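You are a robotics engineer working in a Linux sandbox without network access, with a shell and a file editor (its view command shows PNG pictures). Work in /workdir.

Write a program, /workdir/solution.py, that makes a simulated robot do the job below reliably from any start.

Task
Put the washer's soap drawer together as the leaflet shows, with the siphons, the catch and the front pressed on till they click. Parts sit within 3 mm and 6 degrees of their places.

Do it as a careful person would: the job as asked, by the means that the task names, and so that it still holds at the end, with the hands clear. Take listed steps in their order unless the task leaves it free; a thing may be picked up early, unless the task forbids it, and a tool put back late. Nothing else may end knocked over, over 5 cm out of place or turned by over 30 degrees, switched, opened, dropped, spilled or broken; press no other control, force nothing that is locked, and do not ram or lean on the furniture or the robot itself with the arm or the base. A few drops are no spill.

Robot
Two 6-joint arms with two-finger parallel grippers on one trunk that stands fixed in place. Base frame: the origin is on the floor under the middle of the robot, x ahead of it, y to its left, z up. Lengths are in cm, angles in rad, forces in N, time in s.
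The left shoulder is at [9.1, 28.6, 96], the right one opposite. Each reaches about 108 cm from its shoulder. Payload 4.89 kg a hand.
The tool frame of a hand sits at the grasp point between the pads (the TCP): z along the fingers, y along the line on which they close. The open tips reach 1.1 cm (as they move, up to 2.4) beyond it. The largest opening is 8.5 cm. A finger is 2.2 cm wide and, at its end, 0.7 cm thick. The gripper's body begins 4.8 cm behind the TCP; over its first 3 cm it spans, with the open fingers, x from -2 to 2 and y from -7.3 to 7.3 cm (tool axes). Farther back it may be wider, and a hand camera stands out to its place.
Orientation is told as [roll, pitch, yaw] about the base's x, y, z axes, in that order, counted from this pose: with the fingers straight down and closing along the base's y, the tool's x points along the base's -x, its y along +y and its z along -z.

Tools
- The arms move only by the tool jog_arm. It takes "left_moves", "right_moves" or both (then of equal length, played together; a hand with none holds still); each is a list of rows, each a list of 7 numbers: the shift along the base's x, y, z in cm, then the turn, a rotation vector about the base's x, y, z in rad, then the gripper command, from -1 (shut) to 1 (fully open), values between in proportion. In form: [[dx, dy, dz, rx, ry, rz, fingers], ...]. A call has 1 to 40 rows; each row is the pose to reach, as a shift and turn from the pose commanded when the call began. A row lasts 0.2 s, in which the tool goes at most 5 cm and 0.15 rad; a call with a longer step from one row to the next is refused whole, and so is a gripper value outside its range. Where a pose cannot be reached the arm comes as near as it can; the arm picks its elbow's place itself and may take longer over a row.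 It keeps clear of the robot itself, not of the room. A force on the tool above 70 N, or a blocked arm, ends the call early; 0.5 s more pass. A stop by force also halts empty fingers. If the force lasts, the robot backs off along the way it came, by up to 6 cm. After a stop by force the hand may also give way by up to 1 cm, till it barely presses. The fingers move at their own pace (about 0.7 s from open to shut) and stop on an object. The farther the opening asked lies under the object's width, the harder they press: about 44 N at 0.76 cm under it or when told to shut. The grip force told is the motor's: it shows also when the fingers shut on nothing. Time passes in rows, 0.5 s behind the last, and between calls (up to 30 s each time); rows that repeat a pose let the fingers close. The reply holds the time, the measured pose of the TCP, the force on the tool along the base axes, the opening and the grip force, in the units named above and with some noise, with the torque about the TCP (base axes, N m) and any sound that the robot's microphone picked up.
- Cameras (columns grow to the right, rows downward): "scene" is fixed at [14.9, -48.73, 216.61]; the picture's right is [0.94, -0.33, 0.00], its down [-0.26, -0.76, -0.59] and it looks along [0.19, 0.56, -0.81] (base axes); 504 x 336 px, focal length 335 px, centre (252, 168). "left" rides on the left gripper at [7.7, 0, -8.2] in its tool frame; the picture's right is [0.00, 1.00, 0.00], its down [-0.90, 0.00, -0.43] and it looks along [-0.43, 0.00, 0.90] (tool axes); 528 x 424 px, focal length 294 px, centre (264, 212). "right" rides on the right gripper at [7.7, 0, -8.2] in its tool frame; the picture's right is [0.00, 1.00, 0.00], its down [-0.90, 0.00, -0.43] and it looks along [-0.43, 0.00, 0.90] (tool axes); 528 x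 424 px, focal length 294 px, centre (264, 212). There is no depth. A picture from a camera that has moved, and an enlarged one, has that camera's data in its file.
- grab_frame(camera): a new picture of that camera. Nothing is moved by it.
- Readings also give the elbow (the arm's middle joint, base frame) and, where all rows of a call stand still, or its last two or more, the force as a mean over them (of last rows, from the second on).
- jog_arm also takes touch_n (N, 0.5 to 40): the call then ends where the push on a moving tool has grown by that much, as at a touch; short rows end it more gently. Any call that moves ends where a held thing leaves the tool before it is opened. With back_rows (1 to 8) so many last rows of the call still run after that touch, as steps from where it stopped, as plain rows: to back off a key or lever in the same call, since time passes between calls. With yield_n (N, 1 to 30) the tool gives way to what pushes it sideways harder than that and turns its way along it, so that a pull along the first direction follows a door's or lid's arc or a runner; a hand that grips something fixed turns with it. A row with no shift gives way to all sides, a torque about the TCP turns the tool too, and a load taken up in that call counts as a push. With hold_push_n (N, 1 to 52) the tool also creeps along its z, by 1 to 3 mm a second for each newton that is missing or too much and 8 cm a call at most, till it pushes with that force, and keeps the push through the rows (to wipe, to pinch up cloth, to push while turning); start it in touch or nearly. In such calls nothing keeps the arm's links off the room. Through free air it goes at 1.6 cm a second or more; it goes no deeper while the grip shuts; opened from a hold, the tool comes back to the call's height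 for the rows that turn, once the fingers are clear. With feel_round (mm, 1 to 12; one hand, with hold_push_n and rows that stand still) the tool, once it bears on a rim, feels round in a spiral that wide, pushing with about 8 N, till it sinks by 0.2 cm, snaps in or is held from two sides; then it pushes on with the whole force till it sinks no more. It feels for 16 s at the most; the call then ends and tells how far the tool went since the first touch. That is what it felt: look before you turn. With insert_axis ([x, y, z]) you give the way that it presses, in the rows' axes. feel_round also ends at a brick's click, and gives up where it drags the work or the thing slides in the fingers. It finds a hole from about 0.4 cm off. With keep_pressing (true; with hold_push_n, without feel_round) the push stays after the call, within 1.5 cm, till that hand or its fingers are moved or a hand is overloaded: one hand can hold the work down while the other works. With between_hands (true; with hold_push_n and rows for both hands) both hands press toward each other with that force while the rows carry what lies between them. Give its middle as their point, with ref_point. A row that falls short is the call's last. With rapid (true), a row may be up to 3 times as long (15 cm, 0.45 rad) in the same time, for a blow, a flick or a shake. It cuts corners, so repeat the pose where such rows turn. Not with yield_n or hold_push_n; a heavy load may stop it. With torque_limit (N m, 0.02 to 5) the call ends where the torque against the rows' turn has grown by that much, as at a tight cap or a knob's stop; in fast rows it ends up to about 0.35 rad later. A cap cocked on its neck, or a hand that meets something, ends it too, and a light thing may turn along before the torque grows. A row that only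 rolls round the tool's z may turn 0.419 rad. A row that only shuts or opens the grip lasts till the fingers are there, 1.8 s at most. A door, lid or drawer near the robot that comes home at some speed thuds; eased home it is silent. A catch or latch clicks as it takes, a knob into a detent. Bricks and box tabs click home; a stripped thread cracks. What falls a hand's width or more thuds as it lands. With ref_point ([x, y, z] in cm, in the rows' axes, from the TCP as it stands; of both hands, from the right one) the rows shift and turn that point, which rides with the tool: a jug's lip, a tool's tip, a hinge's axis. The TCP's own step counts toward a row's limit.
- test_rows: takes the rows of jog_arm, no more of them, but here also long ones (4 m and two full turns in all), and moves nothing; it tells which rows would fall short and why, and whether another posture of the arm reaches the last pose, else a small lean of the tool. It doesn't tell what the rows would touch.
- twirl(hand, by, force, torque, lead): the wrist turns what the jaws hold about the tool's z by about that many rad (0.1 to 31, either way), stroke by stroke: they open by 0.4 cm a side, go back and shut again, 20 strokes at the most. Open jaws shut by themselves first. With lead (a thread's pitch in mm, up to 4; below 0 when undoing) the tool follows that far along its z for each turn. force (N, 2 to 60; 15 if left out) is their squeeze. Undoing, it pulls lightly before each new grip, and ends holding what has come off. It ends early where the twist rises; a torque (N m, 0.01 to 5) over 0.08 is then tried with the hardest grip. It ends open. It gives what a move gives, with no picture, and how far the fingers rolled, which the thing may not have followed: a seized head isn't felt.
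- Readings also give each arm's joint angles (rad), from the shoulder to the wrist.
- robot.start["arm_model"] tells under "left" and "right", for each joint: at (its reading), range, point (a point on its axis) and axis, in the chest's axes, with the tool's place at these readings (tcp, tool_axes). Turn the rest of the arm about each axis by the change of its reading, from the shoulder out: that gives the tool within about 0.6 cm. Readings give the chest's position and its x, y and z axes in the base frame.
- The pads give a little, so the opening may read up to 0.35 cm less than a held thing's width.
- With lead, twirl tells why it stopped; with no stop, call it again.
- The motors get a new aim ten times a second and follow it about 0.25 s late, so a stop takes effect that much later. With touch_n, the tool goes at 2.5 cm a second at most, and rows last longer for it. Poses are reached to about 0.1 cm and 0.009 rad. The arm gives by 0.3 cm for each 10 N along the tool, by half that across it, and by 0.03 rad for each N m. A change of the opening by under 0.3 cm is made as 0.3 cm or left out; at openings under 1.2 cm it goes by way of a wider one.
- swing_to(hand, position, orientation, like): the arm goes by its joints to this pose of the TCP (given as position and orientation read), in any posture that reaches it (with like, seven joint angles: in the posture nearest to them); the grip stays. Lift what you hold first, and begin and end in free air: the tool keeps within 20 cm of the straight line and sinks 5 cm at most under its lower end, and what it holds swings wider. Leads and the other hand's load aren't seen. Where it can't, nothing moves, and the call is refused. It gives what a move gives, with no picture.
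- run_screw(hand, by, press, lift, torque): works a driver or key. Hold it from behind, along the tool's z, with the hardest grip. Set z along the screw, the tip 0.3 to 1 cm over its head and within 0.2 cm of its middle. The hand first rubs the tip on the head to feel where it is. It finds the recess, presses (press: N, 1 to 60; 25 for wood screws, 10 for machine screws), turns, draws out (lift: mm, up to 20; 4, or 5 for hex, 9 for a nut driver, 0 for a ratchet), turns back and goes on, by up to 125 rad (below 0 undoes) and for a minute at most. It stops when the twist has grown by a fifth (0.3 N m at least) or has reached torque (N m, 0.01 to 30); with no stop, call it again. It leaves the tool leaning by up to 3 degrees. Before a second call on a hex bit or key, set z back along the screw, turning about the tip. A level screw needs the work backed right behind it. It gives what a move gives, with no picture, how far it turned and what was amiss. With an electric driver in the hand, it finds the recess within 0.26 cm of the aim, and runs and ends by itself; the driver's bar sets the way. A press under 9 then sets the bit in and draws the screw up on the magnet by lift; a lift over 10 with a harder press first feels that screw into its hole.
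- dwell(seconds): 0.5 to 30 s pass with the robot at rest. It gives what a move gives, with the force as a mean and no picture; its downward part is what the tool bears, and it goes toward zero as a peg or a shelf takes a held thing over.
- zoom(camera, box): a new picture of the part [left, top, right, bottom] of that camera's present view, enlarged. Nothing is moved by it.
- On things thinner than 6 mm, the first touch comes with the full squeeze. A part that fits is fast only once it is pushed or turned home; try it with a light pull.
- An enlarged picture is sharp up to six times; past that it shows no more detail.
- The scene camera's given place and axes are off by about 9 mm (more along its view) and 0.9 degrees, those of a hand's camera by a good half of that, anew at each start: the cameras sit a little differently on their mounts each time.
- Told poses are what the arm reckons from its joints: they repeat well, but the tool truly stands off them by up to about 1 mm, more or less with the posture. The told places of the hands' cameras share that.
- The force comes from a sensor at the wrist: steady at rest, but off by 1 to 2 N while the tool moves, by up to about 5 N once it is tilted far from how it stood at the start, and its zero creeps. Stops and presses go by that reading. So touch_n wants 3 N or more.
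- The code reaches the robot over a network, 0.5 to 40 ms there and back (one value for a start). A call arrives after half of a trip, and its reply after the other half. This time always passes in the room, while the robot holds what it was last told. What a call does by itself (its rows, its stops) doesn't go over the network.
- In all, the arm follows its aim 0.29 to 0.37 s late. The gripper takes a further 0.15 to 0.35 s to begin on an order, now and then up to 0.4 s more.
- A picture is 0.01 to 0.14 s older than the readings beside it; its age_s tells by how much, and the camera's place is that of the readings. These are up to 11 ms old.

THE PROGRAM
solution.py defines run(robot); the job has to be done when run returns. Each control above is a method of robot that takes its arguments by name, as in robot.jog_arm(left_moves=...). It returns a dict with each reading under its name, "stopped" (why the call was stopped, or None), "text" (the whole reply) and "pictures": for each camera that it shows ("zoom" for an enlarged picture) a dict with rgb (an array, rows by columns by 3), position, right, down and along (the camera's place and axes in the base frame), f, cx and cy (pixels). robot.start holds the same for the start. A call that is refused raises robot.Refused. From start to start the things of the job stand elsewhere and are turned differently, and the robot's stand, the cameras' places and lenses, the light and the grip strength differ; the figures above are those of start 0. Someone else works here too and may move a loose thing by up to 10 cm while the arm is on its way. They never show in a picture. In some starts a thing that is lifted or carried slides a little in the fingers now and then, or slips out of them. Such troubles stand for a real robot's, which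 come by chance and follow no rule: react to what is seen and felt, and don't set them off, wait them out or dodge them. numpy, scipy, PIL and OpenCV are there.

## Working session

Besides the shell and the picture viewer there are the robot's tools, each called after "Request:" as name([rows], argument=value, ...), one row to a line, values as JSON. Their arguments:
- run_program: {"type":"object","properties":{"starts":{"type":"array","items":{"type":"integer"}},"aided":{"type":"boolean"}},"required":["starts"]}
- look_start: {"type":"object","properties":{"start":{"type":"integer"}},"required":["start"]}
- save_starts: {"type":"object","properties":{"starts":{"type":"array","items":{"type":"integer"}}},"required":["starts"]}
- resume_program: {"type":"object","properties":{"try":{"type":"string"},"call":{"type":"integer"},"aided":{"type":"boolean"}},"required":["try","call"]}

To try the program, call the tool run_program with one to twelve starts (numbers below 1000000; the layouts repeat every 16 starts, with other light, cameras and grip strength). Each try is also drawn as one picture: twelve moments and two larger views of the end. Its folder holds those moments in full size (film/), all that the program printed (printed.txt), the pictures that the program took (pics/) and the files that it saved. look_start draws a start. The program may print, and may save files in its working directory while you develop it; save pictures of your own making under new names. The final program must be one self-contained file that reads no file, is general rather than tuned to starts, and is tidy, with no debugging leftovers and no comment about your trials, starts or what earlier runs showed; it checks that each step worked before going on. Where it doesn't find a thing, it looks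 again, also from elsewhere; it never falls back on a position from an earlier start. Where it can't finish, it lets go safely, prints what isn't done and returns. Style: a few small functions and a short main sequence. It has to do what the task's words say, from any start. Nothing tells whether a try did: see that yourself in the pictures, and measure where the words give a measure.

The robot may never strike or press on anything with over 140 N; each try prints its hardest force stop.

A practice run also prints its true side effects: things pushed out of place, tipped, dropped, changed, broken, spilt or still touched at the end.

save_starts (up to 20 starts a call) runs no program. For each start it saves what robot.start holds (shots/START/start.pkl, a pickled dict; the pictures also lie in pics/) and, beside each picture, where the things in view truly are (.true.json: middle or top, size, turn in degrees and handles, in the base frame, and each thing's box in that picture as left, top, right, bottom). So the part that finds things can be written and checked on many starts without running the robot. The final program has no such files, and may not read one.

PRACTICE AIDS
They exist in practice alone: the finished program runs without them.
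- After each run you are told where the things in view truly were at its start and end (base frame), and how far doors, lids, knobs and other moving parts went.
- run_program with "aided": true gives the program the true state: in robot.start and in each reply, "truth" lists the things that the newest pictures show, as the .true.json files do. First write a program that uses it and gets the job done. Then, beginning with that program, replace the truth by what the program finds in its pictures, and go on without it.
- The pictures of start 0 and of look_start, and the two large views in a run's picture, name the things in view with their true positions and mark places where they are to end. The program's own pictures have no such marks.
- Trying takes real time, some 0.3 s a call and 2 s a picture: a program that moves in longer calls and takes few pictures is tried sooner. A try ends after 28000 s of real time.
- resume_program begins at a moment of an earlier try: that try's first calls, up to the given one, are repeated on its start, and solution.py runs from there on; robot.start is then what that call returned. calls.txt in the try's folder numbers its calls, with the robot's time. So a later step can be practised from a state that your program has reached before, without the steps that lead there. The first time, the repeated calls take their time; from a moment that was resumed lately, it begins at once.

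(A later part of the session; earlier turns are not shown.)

```bash
cd /workdir/dev; cat e_bench.py f_plan.py
```

```text
# ---------------------------------------------------------------- finding things

LOOKOUTS = [(78, -30), (78, 30), (78, 1), (60, 20), (60, -20), (92, 40), (92, -40),
            (68, 55), (68, -55)]
TABLE_HEIGHT = 74.0   # roughly; it is measured once the tub is found
STEEP, ASLANT = 0.2, -0.25   # the tool's pitch for a look from above and from the side
LOOSE, STANDING = [1, 1, 0.5, 0.15, 0.15, 0.15], [1, 1, 0.3, 0.004, 0.004, 0.1]
FINE = (0.6, 0.4, 0.25, 0.15, 0.1, 0.06)
ALL_WAYS = [up for up in product((-1, 0, 1), repeat=3) if any(up)]


class Bench:
    """The two hands, and what is known of the table and the things on it."""

    def __init__(self, robot):
        self.where, self.done, self.sounds = {}, [], []
        self.hands = [Hand(robot, side, self.sounds) for side in ("left", "right")]
        self.leaflet, self.daring, self.jammed = None, 0.0, False

    @property
    def table(self):
        return self.where[TUB][2, 3] if TUB in self.where else TABLE_HEIGHT

    @property
    def clicked(self):
        return self.sounds[-1:] == ["snap"]

    def things(self):
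        """The poses of all known things, loose, fitted or held."""
        return {**self.where, **{part: self.where[TUB] @ part.seat for part in self.done},
                **{hand.load: hand.tool @ hand.grip for hand in self.hands if hand.load}}

    def middle(self, thing):
        return place(self.where[thing], thing.shape.middle)

    def hand_for(self, spot):
        return self.hands[int(spot[1] < 0)]

    def use(self, spot):
        """The hand on the side of a spot. The other one makes way."""
        hand = self.hand_for(spot)
        self.park(self.hands[1 - self.hands.index(hand)])
        return hand

    def park(self, hand):
        self.travel(hand, tool_pose((48, 1.3 * hand.base[1], self.table + 30), (0, 0, 0)))

    def travel(self, hand, goal):
        """Takes a hand and its load up, over all that stands on the table, and down to a pose."""
        points = gripper_shape(0, True).corners
        if hand.load:
            points = np.vstack([points, place(hand.grip, hand.load.shape.corners)])
        hang = max(-(points @ t[2, :3]).min() for t in [hand.tool] + hand.path(hand.tool, goal))
        tops = [place(where, thing.shape.corners)[:, 2].max()
                for thing, where in self.things().items() if thing is not hand.load]
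        height = max(tops, default=self.table) + 1.2 + hang
        way = [hand.nearer(raised(t, max(height - t[2, 3], 0))) for t in (hand.tool, goal)]
        for tool, step in zip(way + [goal], (1.5, 3.0, 1.5)):
            if not np.allclose(hand.tool, tool, atol=0.2) or gap(hand.tool, tool)[1] > 0.02:
                hand.move(tool, step)

    def look_at(self, spot, swing=0.0, pitch=STEEP):
        """Turns a hand's camera on a spot, from high above and clear of the fingers."""
        hand = self.use(spot)
        tool = tool_pose((0, 0, 0), (0, pitch, swing))
        tool[:3, 3] = np.r_[spot[:2], self.table + 2] - place(tool @ hand.mount, (0, -4, 43))
        self.travel(hand, hand.nearer(tool))
        hand.fingers(OPEN)
        return hand

    def view(self, hand, thing, points=None):
        """A hand's view of a thing, in which all else that is known counts as in the way."""
        picture = hand.picture(points)
        blockers = [(other.shape, where) for other, where in self.things().items()
                    if other is not thing]
        blockers.append((gripper_shape(round(hand.width, 1)), hand.tool))
        return View(picture, hand.tool @ hand.mount, blockers)

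    def close_up(self, hand, thing, margin=0.8):
        corners = place(self.things()[thing], thing.shape.corners)
        return self.view(hand, thing, np.vstack([corners + d for d in cube(margin)]))


def on_table(spot):
    return 35 < spot[0] < 112 and abs(spot[1]) < 75


def cube(half):
    return box(*[(-half, half)] * 3)[0]


def ways_up(thing):
    return [Z] + [up for group in thing.rests for up in group if up is not Z]


def suspects(bench, thing, view):
    """The spots in a wide view at which a thing may be, the likeliest first."""
    floor, centre = bench.table + 0.2, view.point_at(view.size / 2, bench.table)
    areas = [(spot, 3, 2) for spot in blobs(thing, view, floor + 2)] if thing.colour else [(centre, 32, 8)]
    fits = [refine(thing, guess, [view], LOOSE) for spot, span, count in areas if on_table(spot)
            for guess in guesses(thing, view, ways_up(thing), np.r_[spot[:2], floor], span, count)]
    fits.sort(key=lambda fit: (0.3 - fit.support) * fit.count)
    spots = [place(fit.pose, thing.shape.middle) for fit in fits
             if fit.support > (0.15 if thing.colour else 0.3)]
    return [spot for k, spot in enumerate(spots) if on_table(spot)
            and all(norm(spot - earlier) > 4 for earlier in spots[:k])][:3]


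def recognise(thing, views, spot, table):
    """The pose near a spot that explains the views best, or None. The thing is first taken to
    rest on the table; if that fits badly, to lean on something or to lie on top of it."""
    resting = None
    for ups, lift in [(ways_up(thing), 0.2), (ALL_WAYS, 0.2), (ALL_WAYS, 2.4), (ALL_WAYS, 4.6)]:
        poses = [refine(thing, guess, views, LOOSE).pose for view in views
                 for guess in guesses(thing, view, ups, np.r_[spot[:2], table + lift], 6, 5)]
        _, support, best = max(((*weigh(thing, where, views), where) for where in poses
                                if place(where, thing.shape.corners)[:, 2].min() > table - 1),
                               key=lambda entry: entry[0], default=(0, 0, None))
        if support > 0.7:
            return best
        if support > 0.5 and ups is not ALL_WAYS:
            resting = best
        if thing not in PARTS:
            break
    return resting


def examine(bench, thing, spot):
    """Looks at a spot from three sides. If the thing is there, notes its pose and says so."""
    corners = spot + cube(0.7 * thing.shape.radius + 2)
    views = [bench.view(bench.look_at(spot, swing, pitch), thing, corners)
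             for swing, pitch in ((-0.55, ASLANT), (0, STEEP), (0.55, ASLANT))]
    where = recognise(thing, views, spot, bench.table)
    if where is None:
        return False
    if where[2, 2] > 0.997:
        level = pose(place(where, thing.shape.middle), np.cross(where[:3, 2], Z))
        where = refine(thing, level @ pose(-level[:3, 3]) @ where, views, STANDING).pose
    bench.where[thing] = where
    return True


def find(bench, thing, near):
    """Looks for a thing near a spot, and then from one lookout after the other."""
    for lookout in [near] + LOOKOUTS:
        view = bench.view(bench.look_at(lookout), thing)
        if any(examine(bench, thing, spot) for spot in suspects(bench, thing, view)):
            return
    raise Trouble(f"the {thing.name} is nowhere to be seen")


def track(bench, hand, thing, views):
    """Adds a close view of a thing at rest to `views`, and fits the thing to them all."""
    views.append(bench.close_up(hand, thing))
    doubt = STANDING if bench.where[thing][2, 2] > 0.999 else LOOSE
    if refine(thing, bench.where[thing], views[-1:], doubt).support < 0.35:
        raise Trouble(f"the {thing.name} is not where it was")
    bench.where[thing] = refine(thing, bench.where[thing], views, doubt, FINE).pose


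def track_load(bench, hand, axis):
    """Measures anew how the load sits in the fingers, which close along an axis of it."""
    view, across = bench.close_up(hand, hand.load), 1 - axis
    doubt = np.r_[0.01 + 0.1 * across, 0.003 + 0.03 * axis]
    fit = refine(hand.load, hand.tool @ hand.grip, [view], doubt, FINE)
    if fit.support < 0.3:
        raise Trouble(f"the {hand.load.name} has shifted in the fingers")
    hand.grip = inv(hand.tool) @ fit.pose


# ---------------------------------------------------------------- choosing a grasp

SLACK = 0.8   # how much wider than their load the fingers open to let go
Grasp = namedtuple("Grasp", "tool pinch cost")   # tool: the tool's pose in the thing's frame
Plan = namedtuple("Plan", "grasp start opening goal")


@lru_cache(maxsize=None)
def grasps(thing):
    """All ways to pinch a thing, from all round and with a deep or a shallow bite."""
    found = []
    for rank, pinch in enumerate(thing.pinches):
        for sign, k, bite, aside in product((1, -1), range(32), np.arange(pinch.bite, 0, -0.3),
                                            (0, 0.7, -0.7)):
            along = pose(turn=k * np.pi / 16 * pinch.axis)[:3, :3] @ (X if pinch.axis[2] else -Z)
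            axes = np.c_[np.cross(sign * pinch.axis, along), sign * pinch.axis, along]
            tool = pose(pinch.point, axes) @ pose((aside, 0, bite - tip_depth(pinch.width)))
            found.append(Grasp(tool, pinch, 0.3 * rank + 1.5 * (pinch.bite - bite) + abs(aside)))
    return found


def is_clear(bench, thing, where, grasp, opening):
    """Whether the gripper has room round a thing, both open and closed on it."""
    tool, bottom = where @ grasp.tool, place(where, thing.shape.corners)[:, 2].min()
    floor = min(bottom, bench.table + 0.45)
    others = [(other.shape, at) for other, at in bench.things().items() if other is not thing]
    others += [(thing.shape, where), (LEAFLET, pose(np.maximum(bench.leaflet, where[:3, 3] - (9, 99, 99))))]
    for width in (grasp.pinch.width + 0.1, opening):
        gripper = gripper_shape(round(width, 1), True)
        needed = floor + np.where(gripper.corners[:, 2] > -1, 0.1, 0.3 - 0.2 * gripper.corners[:, 2])
        if (place(tool, gripper.corners)[:, 2] < needed).any():
            return False
        if any(gripper.meets(shape, inv(tool) @ at, 0.0) for shape, at in others):
            return False
    return True


def plan_move(bench, hand, thing, goals, costs, most_lean):
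    """The easiest grasp with which a hand can bring a thing to one of the goals, or None."""
    starts, options = spun(bench.where[thing], thing.spins if thing.spins > 2 else 1), []
    for grasp in grasps(thing):
        picks = hand.strain(starts @ grasp.tool, most_lean)
        if picks.min() < np.inf:
            puts = hand.strain(goals @ grasp.tool, most_lean) + costs
            cost = grasp.cost + picks.min() + puts.min() + bench.daring * np.random.rand()
            options += [(cost, grasp, picks, puts)] * int(cost < np.inf)
    for _, grasp, picks, puts in sorted(options, key=lambda option: option[0]):
        width = grasp.pinch.width
        start, opening = next(((start, opening) for opening in (min(width + 2.6, OPEN), width + SLACK)
                               for start in easiest(starts, picks)
                               if is_clear(bench, thing, start, grasp, opening)), (None, 0))
        goal = next((goal for goal in easiest(goals, puts)
                     if opening and is_clear(bench, thing, goal, grasp, width + SLACK)), None)
        if goal is not None and hand.reaches(start @ grasp.tool, goal @ grasp.tool):
            return Plan(grasp, start, opening, goal)
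    return None


def easiest(poses, costs):
    return [poses[k] for k in np.argsort(costs)[:12] if costs[k] < np.inf]


def survey_room(bench, ignore_tub):
    hand = bench.look_at(bench.middle(TUB) - 6 * X, pitch=ASLANT)
    return Room(bench.view(hand, TUB), bench.where[TUB], ignore_tub)


def plan_fitting(bench, hand, part):
    """A way to put a part straight into the tub. One that cannot stand may be held aslant."""
    seats = bench.where[TUB] @ spun(part.seat, part.spins)
    turns = np.array([gap(seat, bench.where[part])[1] for seat in seats]) * (part.spins == 2)
    if part.rests[0][0] is Z:
        return plan_move(bench, hand, part, seats, 0.3 * turns, 0.45)
    return plan_move(bench, hand, part, np.r_[seats, raised(seats, 1.2)],
                     np.r_[0.3 * turns, 2 + 0.3 * turns], 1.02)


def plan_righting(bench, hand, part, room):
    """A way to set a part down on bare table, as much nearer to upright as one grasp allows.
    If it has to lie, its top is to point at the robot: so the next grasp can right it."""
    reach = norm((room.points - hand.base)[..., :2], axis=2)
    merit = (room.clearance.clip(max=part.shape.radius + 7) - 0.3 * (abs(reach - 66) - 10).clip(0)
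             - 0.05 * norm(room.points - bench.middle(part), axis=2)
             + 0.3 * (room.points[..., 1] * np.sign(hand.base[1]) + 3).clip(max=0))
    spot = room.points[np.unravel_index(merit.argmax(), merit.shape)]
    goals, costs = [], []
    for rank, group in enumerate(part.rests):
        for up, k in product(group, range(16)):
            for goal in spun(part.shape.resting(up, k * np.pi / 8, spot), min(part.spins, 2)):
                goals.append(goal)
                top_away = goal[:3, 2] @ unit((spot - hand.base) * (X + Y))
                costs.append(10 * rank + 2 * top_away
                             + 4 * (2.5 - room.under(part.shape, goal)).clip(0))
    return plan_move(bench, hand, part, np.array(goals), np.array(costs), 1.02)
```

```bash
cd /workdir/dev; cat g_steps.py; cat hook.py drop.py 2>/dev/null | head -200
```

```text
# ---------------------------------------------------------------- the steps

ATTEMPTS = 10
NUDGES = [(0, 0), (0.12, 0), (-0.12, 0), (0, 0.15), (0, -0.15), (0.25, 0), (-0.25, 0),
          (0, 0.3), (0, -0.3)]


def survey(bench):
    """Gauges both cameras, and finds the tub, the parts and the trays in which they stand."""
    for hand in bench.hands:
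        spots = [np.array((x, hand.base[1] * share, 0)) for share in (0.6, 1) for x in (72, 84, 60)]
        if not any(bench.look_at(spot, pitch=ASLANT).calibrate() for spot in spots):
            raise Trouble(f"the {hand.side} camera could not be gauged")
    find(bench, TUB, (80, -1))
    bench.leaflet = bench.where[TUB][:3, 3]
    for last, part in zip([TUB] + PARTS, PARTS):
        find(bench, part, bench.middle(last))
    for plate in PARTS[2:4]:
        bench.where[Thing("rack", RACK)] = bench.where[plate]
    for parts in (PARTS[:4], PARTS[4:]):
        examine(bench, Thing("tray", TRAY), np.mean([bench.middle(part) for part in parts], 0))


def look_again(bench, part):
    """Finds the tub anew, and a part with the loose ones that lay near it."""
    near = [other for other in PARTS if other not in bench.done
            and norm(bench.middle(other) - bench.middle(part)) < 18]
    for thing in [TUB] + near:
        find(bench, thing, bench.middle(thing))


def take(bench, hand, thing, plan):
    """Closes in on a thing, looking at each step whether it is still there, and grips it."""
    bench.where[thing], grasp, views = plan.start, plan.grasp, []
    bench.travel(hand, hand.nearer(backed(plan.start @ grasp.tool, 12)))
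    track(bench, hand, thing, views)
    hand.fingers(plan.opening)
    hand.move(hand.nearer(backed(bench.where[thing] @ grasp.tool, 5)), 2.0)
    track(bench, hand, thing, views)
    goal = bench.where[thing] @ grasp.tool
    if hand.move(goal, 0.5, touch_n=5) and gap(hand.tool, goal)[0] > 0.3:
        raise Trouble(f"the fingers met something on the way to the {thing.name}")
    track(bench, hand, thing, views)
    hand.settle(bench.where[thing] @ grasp.tool)
    hand.fingers(0)
    if abs(hand.width - grasp.pinch.width) > 0.35:
        hand.fingers(plan.opening)
        raise Trouble(f"the fingers did not close on the {thing.name}")
    off = inv(hand.tool) @ bench.where[thing] @ grasp.tool
    hand.load, hand.grip = thing, pose(off[:3, 3] * (X + Z), turn_of(off) * Y) @ inv(grasp.tool)


def set_down(bench, hand, goal):
    """Lowers the load till it stands, and lets go."""
    part, tool = hand.load, goal @ inv(hand.grip)
    bench.travel(hand, hand.nearer(raised(tool, 1.5)))
    hand.move(raised(tool, -0.6), 0.2, touch_n=4)
    bench.where[part] = hand.tool @ hand.grip
    hand.release()


def rearrange(bench, part):
    """Sets a part down where it can be gripped anew or, if it is hemmed in, a loose neighbour."""
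    def distance(thing):
        outline = place(bench.where[thing], thing.shape.samples[:, :3])
        return (thing is not part) * norm(outline - bench.middle(part), axis=1).min()

    room = survey_room(bench, False)
    for thing in sorted((thing for thing in PARTS if thing not in bench.done), key=distance):
        if distance(thing) < part.shape.radius + 4:
            hand = bench.use(bench.middle(thing))
            plan = plan_righting(bench, hand, thing, room)
            if plan:
                take(bench, hand, thing, plan)
                return set_down(bench, hand, plan.goal)
    raise Trouble(f"the {part.name} cannot be gripped as it lies")


def bring_tub_near(bench):
    """Slides the tub over bare table, if need be, till the arms reach all seats still empty."""
    def spare(tub):
        return min(bench.hand_for(bench.middle(part)).spare(
            tool_pose(place(tub @ part.seat, part.top) + 7 * Z, (0, 0, 0)))
            for part in PARTS if part not in bench.done)

    tub = bench.where[TUB]
    if spare(tub) > 1:
        return
    room, goals, costs = survey_room(bench, True), [], []
    for back, aside, turn in product(range(0, 28), range(-10, 11, 2), (0, -0.15, 0.15, -0.3, 0.3)):
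        half, goal = [pose((-s * back, s * aside, 0)) @ tub @ pose(turn=s * turn * Z) for s in (0.5, 1)]
        if spare(goal) > 1.6:
            clearance = min(room.under(TUB.shape, half), room.under(TUB.shape, goal))
            goals += [goal] * int(clearance > 0)
            costs += [0.2 * np.hypot(back, aside) + 3 * abs(turn) + max(3 - clearance, 0)] * int(clearance > 0)
    hand = bench.use(bench.middle(TUB))
    plan = goals and plan_move(bench, hand, TUB, np.array(goals), np.array(costs), 0.45)
    if not plan:
        raise Trouble("the tub cannot be brought within reach")
    take(bench, hand, TUB, plan)
    hand.move(plan.goal @ inv(hand.grip), 0.8)
    bench.where[TUB] = plan.goal
    hand.release()
    if not examine(bench, TUB, bench.middle(TUB)):
        raise Trouble("the tub is not where it was put")


def insert(bench, hand, part, plan):
    """Carries the held part to the tub, lines it up, feels it into its seat and lets go."""
    def tool(x, y, z):
        return bench.where[TUB] @ pose((x, y, z)) @ seat @ inv(hand.grip)

    seat, views = inv(bench.where[TUB]) @ plan.goal, []
    entry = part.entry - (seat - part.seat)[2, 3]
    bench.travel(hand, hand.nearer(tool(3, 0, RIM + 3.5 - seat[2, 3])))
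    track_load(bench, hand, plan.grasp.pinch.axis)
    track(bench, hand, TUB, views)
    hand.move(hand.nearer(tool(0, 0, RIM + 3 - seat[2, 3])), 1.5)
    hand.move(tool(0, 0, max(entry, RIM - seat[2, 3]) + 0.5), 1.0)
    track_load(bench, hand, plan.grasp.pinch.axis)
    track(bench, hand, TUB, views)
    for x, y in NUDGES:
        hand.settle(tool(x, y, entry + 0.4), hand.grip[:3, 3])
        hand.move(tool(x, y, -0.3), 0.25, touch_n=6)
        if (hand.tool - tool(0, 0, 0))[2, 3] < entry / 2:
            bench.where[part] = hand.tool @ hand.grip
            hand.release()
            return
        hand.move(raised(hand.tool, 0.4))
    raise Trouble(f"the {part.name} does not go in")


def press_home(bench, hand, part):
    """Presses a part down with the shut fingertips till it clicks, or lightly if it has no click."""
    top, home = place(bench.where[part], part.top), place(bench.where[TUB] @ part.seat, part.top)
    yaw = np.arctan2(-hand.tool[0, 1], hand.tool[1, 1])
    tool = tool_pose(np.r_[top[:2], home[2] + tip_depth(0)], (0, 0, yaw))
    above = raised(tool, max(top[2] - home[2], 0) + 1.5)
    bench.travel(hand, above)
    hand.fingers(0)
    hand.settle(raised(above, -0.8))
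    hand.move(raised(tool, -0.6), 0.25, touch_n=5)
    for force in (20, 30, 40, 52) if part.clicks else (8,):
        if not bench.clicked:
            hand.jog([hand.tool] * 6, hold_push_n=force)
    height = (hand.tool - tool)[2, 3]
    hand.move(hand.nearer(raised(above, 5)), 1.5)
    bench.jammed = (part.clicks and not bench.clicked) or abs(height) > 0.4
    if bench.jammed:
        raise Trouble(f"the {part.name} did not go home")


def check_seated(bench, hand, part):
    """Looks whether a part sits within 3 mm and 6 degrees of its place."""
    hand.fingers(OPEN)
    bench.where[part] = seat = bench.where[TUB] @ part.seat
    track(bench, hand, TUB, [])
    view = bench.close_up(hand, part)
    view.blockers.append((GUIDES, bench.where[TUB]))
    fit = refine(part, seat, [view], [0.3, 0.3, 0.03, 0.02, 0.02, 0.05], FINE[1:])
    distance, angle = gap(fit.pose, bench.where[TUB] @ part.seat)
    if fit.support < 0.3 or distance > 0.3 or angle > 0.1:
        raise Trouble(f"the {part.name} is not seen in its place")


def in_seat(bench, part):
    """Whether a part was last seen well on its way into its seat."""
    off = inv(bench.where[TUB] @ part.seat) @ bench.where[part]
    return norm(off[:2, 3]) < 0.5 and off[2, 3] < part.entry / 2 and off[2, 2] > 0.985


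def advance(bench, part):
    """Fits a part if one grasp can do it, else sets it down more upright. Tells if it is fitted."""
    bring_tub_near(bench)
    hand = bench.use(bench.middle(part))
    if not bench.clicked and (bench.jammed or not in_seat(bench, part)):
        plan = plan_fitting(bench, hand, part)
        if not plan:
            rearrange(bench, part)
            return False
        take(bench, hand, part, plan)
        insert(bench, hand, part, plan)
    press_home(bench, hand, part)
    check_seated(bench, hand, part)
    return True


def empty_hands(bench):
    """Puts back whatever is held and draws the hands up."""
    for hand in bench.hands:
        if hand.load in PARTS:
            set_down(bench, hand, bench.where[hand.load])
        elif hand.load:
            hand.release()
        elif hand.tool[2, 3] < bench.table + 15:
            hand.move(hand.nearer(backed(hand.tool, 4)), 1.0)


def fit(bench, part):
    """Works on a part till it is fitted, looking anew after each move and each mishap."""
    bench.sounds.clear()
    for attempt in range(ATTEMPTS):
        bench.daring = 0.3 * attempt
        try:
            if attempt:
                empty_hands(bench)
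                look_again(bench, part)
            if advance(bench, part):
                bench.done.append(part)
                return
        except (Trouble, bench.hands[0].robot.Refused) as trouble:
            print(f"{part.name}: {trouble}")
    raise Trouble(f"the {part.name} could not be fitted")


def assemble(bench):
    survey(bench)
    for part in PARTS:
        fit(bench, part)


def withdraw(bench):
    for hand in bench.hands:
        bench.park(hand)


def run(robot):
    bench = Bench(robot)
    for stage in (assemble, empty_hands, withdraw):
        try:
            stage(bench)
        except (Trouble, robot.Refused) as trouble:
            print(f"Stopped: {trouble}")
    missing = [part.name for part in PARTS if part not in bench.done]
    print("Not fitted: " + ", ".join(missing) if missing else "The drawer is put together.")


# ================================================================ DEV HOOKS
import time as _time, pickle as _pickle, os as _os
np.set_printoptions(precision=2, suppress=True, linewidth=200)
_LOG = open("log.txt", "w"); _T = {}; _S = {"n": 0, "t": 0, "pics": 0, "ov": 0}
_NAMES = dict(zip(['green siphon','blue siphon','teal baffle','orange gate','softener grille','release catch','drawer front','dispenser drawer tub'], PARTS + [TUB]))
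def _log(*a): print(f"[{_S['n']:3d} {_S['t']:5.0f}]", *a, file=_LOG, flush=True)
def _yaw(w): return np.degrees(np.arctan2(w[1, 0], w[0, 0]))
def _desc(thing, w):
    m = place(w, np.array([.4, 0, 2.52]) if thing is TUB else thing.shape.middle)
    s = f"{m} yaw {_yaw(w):.1f} up {w[2,:3]}"
    if thing in _T: s += f" ERR {m - _T[thing]['centre']} truth yaw {_T[thing]['yaw']} tilt {_T[thing]['tilt']}"
    return s
def _overlay(view, thing, where, tag):
    im = view.rgb.clip(0, 255).astype('u1').copy()
    pts, _, _ = thing.shape.edges(place(inv(where), view.eye), where[2, :3], bool(thing.colour)); P = place(where, pts)
    for (u, v), s in zip(view.pixels(P), view.shows(P)):
        if abs(u) < 2000 and abs(v) < 2000: cv2.circle(im, (int(u * 16), int(v * 16)), 14, (255, 0, 255) if s else (255, 255, 0), -1, cv2.LINE_AA, 4)
    _os.makedirs("ov", exist_ok=True); cv2.imwrite(f"ov/{view.n:03d}_{thing.name.split()[-1]}_{tag}.jpg", im[..., ::-1])
class _Robot:
    def __init__(s, r): s.r, s.start, s.Refused = r, r.start, r.Refused
    def __getattr__(s, name):
        def call(**kw):
            _S["n"] += 1
            try: reply = getattr(s.r, name)(**kw)
            except s.Refused as e: _log("REFUSED", name, e); raise
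            _S["t"] = reply.get("time", _S["t"])
            if name in ("zoom", "grab_frame"):
                for t in reply.get("truth", []):
                    if t["name"] in _NAMES: _T[_NAMES[t["name"]]] = t
            if name == "test_rows" and "short" in reply["text"]: _log("  test_rows", reply["text"][:130])
            if name == "jog_arm":
                side = "left" if "left_moves" in kw else "right"; opt = {k: v for k, v in kw.items() if "moves" not in k}
                short = [l[:110] for l in reply["text"].split("\n") if "reach" in l or "short" in l]
                _log("    jog", side[0], len(kw[side + "_moves"]), np.array(reply[side + "_position"]), reply[side + "_orientation"], "F", reply[side + "_ft_force"], "w", reply[side + "_grip_width"], opt or "", (reply["stopped"] or "")[:60], *short, "HEARD " + reply["heard"] if "heard" in reply else "")
            return reply
        return call
def _wrap(name, after=None):
    f = globals()[name]
    def g(*a, **k):
        _log(name, *[x.name for x in a if isinstance(x, Thing)]) if not after else None
        t = _time.process_time()
        try: r = f(*a, **k)
        except Trouble as e:
            if not getattr(e, "told", 0): _log("TROUBLE in", name, e); e.told = 1
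            raise
        if after: after(r, _time.process_time() - t, *a)
        return r
    globals()[name] = g
_fits = []
_refine = refine
def refine(thing, guess, views, doubt, *a):
    r = _refine(thing, guess, views, doubt, *a); _fits.append((thing, guess, views, r)); del _fits[:-80]; return r
_view = Bench.view
def _v(self, hand, thing=None, points=None):
    v = _view(self, hand, thing, points); v.n = _S["n"]
    _META[v.n] = dict(camera=v.camera, tool=hand.tool, width=hand.width, things={t.name + (str(k) if t.name in ("tray", "rack") else ""): w for k, (t, w) in enumerate(self.things().items())}, thing=thing and thing.name, truth={t.name: q for t, q in _T.items()})
    return v
_META = {}
Bench.view = _v
def _a_examine(r, dt, bench, thing, spot):
    _W.sort(key=lambda e: -e[0][0]); (ev, s), w, views = _W[0] if _W else ((0, 0), np.eye(4), [])
    other = next((e[0] for e in _W if min(gap(e[1], t)[0] + 5 * gap(e[1], t)[1] for t in spun(w, thing.spins)) > 2), (0, 0)); _W.clear()
    if r: w = bench.where[thing]
    _log("examine", thing.name, r, f"{dt:.1f}s", f"ev {ev:.0f} vs {other[0]:.0f} last {s:.2f}", _desc(thing, w))
    for v in views: _overlay(v, thing, w, "ex"); _META[v.n].update(tag="ex", spot=spot)
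_W = []; _weigh = weigh
def weigh(thing, where, views):
    r = _weigh(thing, where, views); _W.append((r, where, views)); return r
def _a_track(r, dt, bench, hand, thing, views):
    _log("  track", thing.name, f"{_fits[-2][3][1]:.2f} {_fits[-1][3][1]:.2f}", "single-joint", (inv(_fits[-1][3][0]) @ _fits[-2][3][0])[:3, 3], _desc(thing, bench.where[thing])); _overlay(views[-1], thing, bench.where[thing], "tr")
def _a_load(r, dt, bench, hand, axis):
    th, g, views, (w, s, _) = _fits[-1]; m = place(w, th.shape.middle) - place(g, th.shape.middle)
    _log("  load", th.name, f"{s:.2f}", "shift(tool)", hand.tool[:3, :3].T @ m, "turn", np.degrees(turn_of(inv(hand.tool) @ w @ inv(g) @ hand.tool)), _desc(th, w)); _overlay(views[-1], th, w, "ld")
def _a_plan(r, dt, bench, hand, thing, *a):
    if not r: return _log("plan", thing.name, f"{dt:.1f}s NONE")
    e = lambda t: np.degrees(Rotation.from_matrix(t[:3, :3] @ DOWN).as_euler("xyz")).round()
    _log("plan", thing.name, hand.side, f"{dt:.1f}s", r.grasp.pinch.point, r.grasp.pinch.axis, f"cost {r.grasp.cost:.2f} open {r.opening:.1f}", e(r.start @ r.grasp.tool), e(r.goal @ r.grasp.tool), "goal", r.goal[:3, 3], "up", r.goal[2, :3])
def _a_check(r, dt, bench, hand, part):
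    th, g, views, (w, s, _) = _fits[-1]; d = inv(bench.where[TUB] @ part.seat) @ w
    _log("check", part.name, f"{s:.2f}", d[:3, 3], np.degrees(turn_of(d))); _overlay(views[-1], th, w, "ck")
def _a_susp(r, dt, bench, thing, view): _log("suspects", thing.name, f"{dt:.1f}s", *[s.round() for s in r])
for _n, _a in dict(examine=_a_examine, track=_a_track, track_load=_a_load, plan_move=_a_plan, check_seated=_a_check, suspects=_a_susp, take=None, insert=None, press_home=None, set_down=None, find=None, advance=None, empty_hands=None).items(): _wrap(_n, _a)
_run = run
def run(robot):
    try: _run(_Robot(robot))
    finally: _pickle.dump(_META, open("meta.pkl", "wb"))


# ---- practice only: let each part fall once, and go on after a failure
_rng = np.random.default_rng()
_dropped = set()
_insert = insert
def insert(bench, hand, part, plan):
    if part in _dropped or part.name not in _DROP: return _insert(bench, hand, part, plan)
    _dropped.add(part)
    share = _rng.choice(_SHARES); up = _rng.uniform(3, 9) if share == 0 else 7.5
    hand.move(hand.nearer(raised(hand.tool, up)), 1.5)
    way = hand.path(hand.tool, hand.nearer(raised(plan.goal @ inv(hand.grip), 7 - (plan.goal[2, 3] - bench.table) + .4)), 1.0)
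    goal = way[min(int(share * _rng.uniform(.85, 1) * len(way)), len(way) - 1)] if share else hand.tool
    hand.move(hand.nearer(goal @ pose(turn=_rng.uniform(-_TILT, _TILT, 3) * (X + Y))))
    _log("DROP", part.name, share, hand.tool[:3, 3]); hand.load = None; hand.fingers(OPEN)
    raise Trouble("dropped on purpose")
_fit = fit
def fit(bench, part):
    try: _fit(bench, part)
    except Trouble as t: print("FAILED", t); empty_hands(bench)
ATTEMPTS = 7
_DROP = [p.name for p in PARTS]; _SHARES = [0, 0, 0, 0.5]; _TILT = 0.08
```

```bash
cd /workdir; cat dev/util.py dev/sum.py dev/edit.py dev/mont.py
```

```text
import sys,json,pickle,glob,time,subprocess
subprocess.run('cat /workdir/dev/[a-h]_*.py > /workdir/dev/sol.py',shell=True)
sys.path.insert(0,'/workdir/dev')
from sol import *
import sol
from mont import mont
from PIL import Image
np.set_printoptions(precision=3,suppress=True,linewidth=170)
def load(path):
    d=json.load(open(path.replace('.png','.json'))); d={k:(np.array(v) if isinstance(v,list) else v) for k,v in d.items()}
    d['rgb']=np.array(Image.open(path).convert('RGB')); return d
def told(p):
    u,_,vt=np.linalg.svd(np.array([p['right'],p['down'],p['along']]).T); return pose(p['position'],u@vt)
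def toolof(r,side): return pose(r[side+'_position'],Rotation.from_euler('xyz',r[side+'_orientation']).as_matrix()@np.diag([-1.,1,-1]))
def draw(view,items,k=1):
    im=cv2.resize(view.rgb.clip(0,255).astype('u1'),None,fx=k,fy=k,interpolation=cv2.INTER_CUBIC)
    for thing,where in items:
        pts,_,_=thing.shape.edges(place(inv(where),view.eye),where[2,:3],bool(thing.colour)); P=place(where,pts)
        for (u,v),s in zip(view.pixels(P),view.shows(P)):
            if abs(u)<2000 and abs(v)<2000: cv2.circle(im,(int(((u+.5)*k-.5)*16),int(((v+.5)*k-.5)*16)),12,(255,0,255) if s else (255,255,0),-1,cv2.LINE_AA,4)
    return im
NAMES=dict(zip(['green siphon','blue siphon','teal baffle','orange gate','softener grille','release catch','drawer front','dispenser drawer tub'],PARTS+[TUB]))
def tpose(t):
    th=NAMES[t['name']]; R=pose(turn=Z*np.radians(t['yaw']))
    m=np.array([.4,0,2.52]) if th is TUB else th.shape.middle
    return pose(t['centre'])@R@pose(-m)
NOM=pose([7.7,0,-8.2],np.array([[0,1,0],[-.903,0,-.43],[-.43,0,.903]]).T); _u,_,_vt=np.linalg.svd(NOM[:3,:3]); NOM[:3,:3]=_u@_vt
def calib(pics,mount=NOM):
    v=View(pics[0],mount)
    fits=[refine(FINGERS,pose(o),[v],[1,1,1,.01,.01,.01],(.4,.3,.2,.1)) for o in product((-.55,0,.55),repeat=3)]
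    w,sc=max(fits,key=lambda f:f[1]); n=sum(norm(f[0][:3,3]-w[:3,3])<.1 for f in fits)
    w,sc=refine(FINGERS,w,[View(p,mount) for p in pics[-2:]],[1,1,1,.02,.02,.02],(.15,.1,.06,.04,.03))
    return inv(w)@mount,sc,n
def calib(pics,mount=NOM):
    v=View(pics[0],mount)
    fits=[refine(FINGERS,pose(o),[v],[1,1,1,.02,.02,.02],(.4,.3,.2,.1)) for o in product((-.9,-.3,.3,.9),repeat=3)]
    w,sc=max(fits,key=lambda f:f[1]); n=sum(norm(f[0][:3,3]-w[:3,3])<.1 for f in fits)
    w,sc=refine(FINGERS,w,[v],[1,1,1,.02,.02,.02],(.15,.1,.06,.04,.03))
    return inv(w)@mount,sc,n
def dataset():
    import os
    if not os.path.exists('/tmp/ds.pkl'):
        D=[]
        for d in sorted(glob.glob('/workdir/runs/00[67]_start*')):
            T=pickle.load(open(d+'/truth.pkl','rb')); P={int(f.split('/')[-1][:3]):load(f) for f in glob.glob(d+'/pics/0*.png') if '000_' not in f}
            corr={}
            for side,k in(('left',3),('right',4)):
                m,sc,n=calib([P[k]]); corr[side]=inv(NOM)@m
                if sc<.85: print('calib',d,side,sc)
            D.append((d.split('_')[-1],T,P,corr))
        pickle.dump(D,open('/tmp/ds.pkl','wb'))
    for name,T,P,corr in pickle.load(open('/tmp/ds.pkl','rb')):
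        def V(k,P=P,corr=corr):
            side='left' if k in(3,5,6,7,8,12) else 'right'
            return View(P[k],told(P[k])@corr[side],[(gripper_shape(8.5),told(P[k])@inv(NOM))])
        yield name,T,V
def yaw_of(frame): return np.arctan2(frame[1, 0], frame[0, 0])
BYNAME={t.name:t for t in PARTS+[TUB]}
def runviews(d):
    """number -> (View, meta) of a run"""
    M=pickle.load(open(d+'/meta.pkl','rb')); pics=sorted((f for f in glob.glob(d+'/pics/*.png') if '/000_' not in f),key=lambda f:int(f.split('/')[-1].split('_')[0])); calls=[int(l.split()[0]) for l in open(d+'/calls.txt') if 'zoom' in l or 'grab_frame' in l]; assert len(pics)==len(calls),(len(pics),len(calls)); files=dict(zip(calls,pics))
    def V(n):
        m=M[n]; bl=[(BYNAME[k].shape if k in BYNAME else {'tray':TRAY,'rack':RACK}[k.rstrip('0123456789')],w) for k,w in m['things'].items() if k.rstrip('0123456789')!=m['thing']]+[(gripper_shape(round(m['width'],1)),m['tool'])]
        v=View(load(files[n]),m['camera'],bl); v.n=n; return v
    return M,V
import sys,re,glob
for d in sys.argv[1:]:
    print('==',d)
    L=open(d+'/log.txt').read().split('\n'); cur=None; out=[]
    for l in L:
        b=l[l.find(']')+2:]; n=l[1:4].strip()
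        if b.startswith('advance'): out.append(f'{n} {b[8:14]}:')
        if not out: 
            if 'TROUBLE' in b: print('  ',l[:110])
            if b.startswith('examine'): m=re.search(r'(True|False) (\S+) ev (\S+) vs (\S+) last (\S+)',b); print(f"{b[8:11]}{'' if m[1]=='True' else '-FAIL'} {m[3]}/{m[4]}/{m[5][-2:]}"+(f' ({m[2]})' if float(m[2][:-1])>8 else ''),end='\n' if 0 else ' | ')
            continue
        if b.startswith('plan'):
            m=re.findall(r'\[([^\]]*)\]',b); out[-1]+=(' TUB' if 'plan tub' in b else '')+(' NOPLAN' if 'NONE' in b else ' p'+'>'.join(','.join(x.replace('.','').replace('-0','0').split()) for x in m[1:3])+re.search(r'cost (\S+)',b).expand(r' c\1'))
        if b.startswith('  track'): out[-1]+=' '+('T' if 'tub' in b else 't')+re.search(r'(\d\.\d\d) \d\.\d\d single',b)[1][-2:]
        if b.startswith('  load'):
            m=re.search(r'(\d\.\d\d) shift\(tool\) \[([^\]]*)\] turn \[([^\]]*)\]',b); s=[float(x) for x in m[2].split()]; out[-1]+=f' L{m[1][-2:]}({s[0]:+.2f},{s[2]:+.2f},{float(m[3].split()[1]):+.0f})'
        if b.startswith('insert'): out[-1]+=' |'
        if b.startswith('set_down'): out[-1]+=' SETDOWN'
        if b.startswith('examine') and 'True' in b and out[-1].split()[1][:3] not in b[8:12]: continue
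        if b.startswith('examine'): out[-1]+=' ex'+('T' if 'tub' in b else '')+('' if 'True' in b else 'FAIL')+re.search(r'last (\S+)',b)[1][-2:]+('' if 'tub' in b or 'False' in b else '@'+','.join('%.0f'%float(x) for x in re.findall(r'\[([^\]]*)\]',b)[0].split())+' up'+','.join('%.1f'%float(x) for x in re.findall(r'\[([^\]]*)\]',b)[1].split())+(' tt'+b.split('tilt ')[1] if 'tilt ' in b else ''))
        if b.startswith('DROP'): out[-1]+=' DROP'
        if "'touch_n': 6" in b: out[-1]+=' i'
        if 'hold_push' in b: out[-1]+=' '+re.search(r"hold_push_n': (\d+)",b)[1]
        if 'HEARD' in b: out[-1]+='*'+b.split('HEARD ')[1]
        if b.startswith('check '):
            m=re.search(r'(\d\.\d\d) \[([^\]]*)\]',b); out[-1]+=f" ck{m[1][-2:]}[{','.join('%.2f'%float(x) for x in m[2].split())}]"
        if ('TROUBLE' in b or 'REFUSED' in b) and 'purpose' not in b: out[-1]+=f' !!{n} '+b[11:90]
    print('\n'+'\n'.join(out).replace('the fingers met something on the way to the','MET'))
def sub(f,*pairs):
    s=open('/workdir/dev/'+f).read()
    for a,b in zip(pairs[::2],pairs[1::2]):
        assert s.count(a)==1,(f,a,s.count(a)); s=s.replace(a,b)
    open('/workdir/dev/'+f,'w').write(s)
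def subdef(f,name,text):
    """replace a top-level def"""
    import re
    s=open('/workdir/dev/'+f).read(); m=re.search(r'^def '+name+r'\(.*?(?=^\n\n\S|\Z)',s,re.S|re.M); assert m,name
    open('/workdir/dev/'+f,'w').write(s[:m.start()]+text+s[m.end():])
import sys
from PIL import Image, ImageDraw
def mont(files,out,cols=4,rot=0,scale=1.0):
    ims=[Image.open(f).convert('RGB') if isinstance(f,str) else Image.fromarray(f) for f in files]
    if rot: ims=[i.rotate(rot,expand=True) for i in ims]
    if scale!=1: ims=[i.resize((int(i.width*scale),int(i.height*scale)),Image.LANCZOS) for i in ims]
    w=max(i.width for i in ims); h=max(i.height for i in ims)
    rows=(len(ims)+cols-1)//cols
    W=Image.new('RGB',(w*cols,h*rows))
    for k,i in enumerate(ims):
        W.paste(i,(w*(k%cols),h*(k//cols)))
        if isinstance(files[k],str): ImageDraw.Draw(W).text((w*(k%cols)+3,h*(k//cols)+3),'/'.join(files[k].split('/')[-3::2]),fill=(255,0,255))
    W.save(out)
if __name__=='__main__':
    mont(sys.argv[5:],sys.argv[1],int(sys.argv[2]),int(sys.argv[3]),float(sys.argv[4]))
```

View /workdir/start0/pics/000_scene.png

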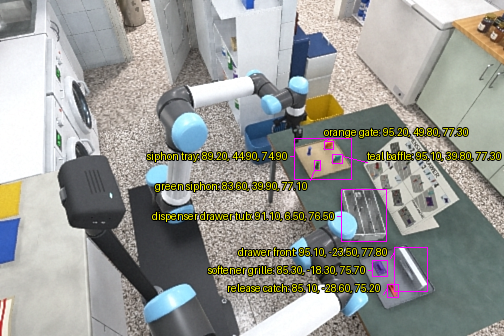

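```bash
cd /workdir; ls runs | tail -5; python3 dev/sum.py runs/021_start78 | grep -n "front" | cut -c1-330; python3 dev/sum.py runs/021_start77 | grep -n "front" | cut -c1-330
```

```text
019_start76
020_start72
020_start76
021_start77
021_start78
27:160 front: p0,0,-103>0,0,2 c0.00 t97 t97 t93 DROP ex83@84,-33,76 up-0.9,0.0,-0.3 tt108
28:164 front: NOPLAN p-26,42,60>0,-45,90 c2.20 t89 t88 t83 SETDOWN ex76@70,-22,83 up0.0,-1.0,-0.0 tt90
29:168 front: NOPLAN p0,0,0>0,0,0 c0.30 t93 t93 t91 SETDOWN ex80@67,-16,83 up0.0,-1.0,-0.0 tt90
30:173 front: NOPLAN p0,-34,-1>0,56,-23 c0.00 t93 t82 t88 SETDOWN*thud, thud exFAIL61 exFAIL60 exFAIL37 exFAIL33 exFAIL42 exFAIL42 exFAIL57 exFAIL61 exFAIL54 exFAIL56 exFAIL58 exFAIL60 exFAIL61 exFAIL51 exFAIL26 exFAIL30 exFAIL47 exFAIL58 exFAIL43 exFAIL56 !!191 find the front is nowhere to be seen exFAIL52 exFAIL55 exFAIL59 exF
27:991 front: p0,0,-94>0,0,-20 c0.00 t96 t97 t94 DROP ex76@69,-27,76 up-1.0,-0.0,-0.3 tt108
28:102 front: NOPLAN p-22,43,67>0,-45,67 c1.95 t87 t87 t85 SETDOWN ex81@98,-46,82 up-0.0,-1.0,-0.0 tt90
29:106 front: NOPLAN p0,-56,-30>0,34,-113 c0.00 t88 t77 t75 SETDOWN !!108 set_down the right arm does not reach SETDOWN ex86@98,-46,82 up-0.0,-1.0,-0.0 tt90
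30:111 front: NOPLAN p0,-34,-30>0,56,-113 c0.00 t83 t77 t78 SETDOWN !!112 set_down the right arm does not reach SETDOWN ex83@98,-46,82 up-0.0,-1.0,-0.0 tt90
31:115 front: NOPLAN p0,-45,-30>0,45,-113 c0.00 t86 t78 t82 SETDOWN !!117 set_down the right arm does not reach SETDOWN ex84@98,-46,82 up-0.0,-1.0,-0.0 tt90
32:119 front: NOPLAN p0,-45,-30>0,45,-113 c0.00 t86 t75 t78 SETDOWN !!122 set_down the right arm does not reach SETDOWN ex82@98,-46,82 up-0.0,-1.0,-0.0 tt90
33:124 front: NOPLAN p0,-56,-30>0,34,-113 c0.00 t87 t72 t79 SETDOWN !!126 set_down the right arm does not reach SETDOWN
```

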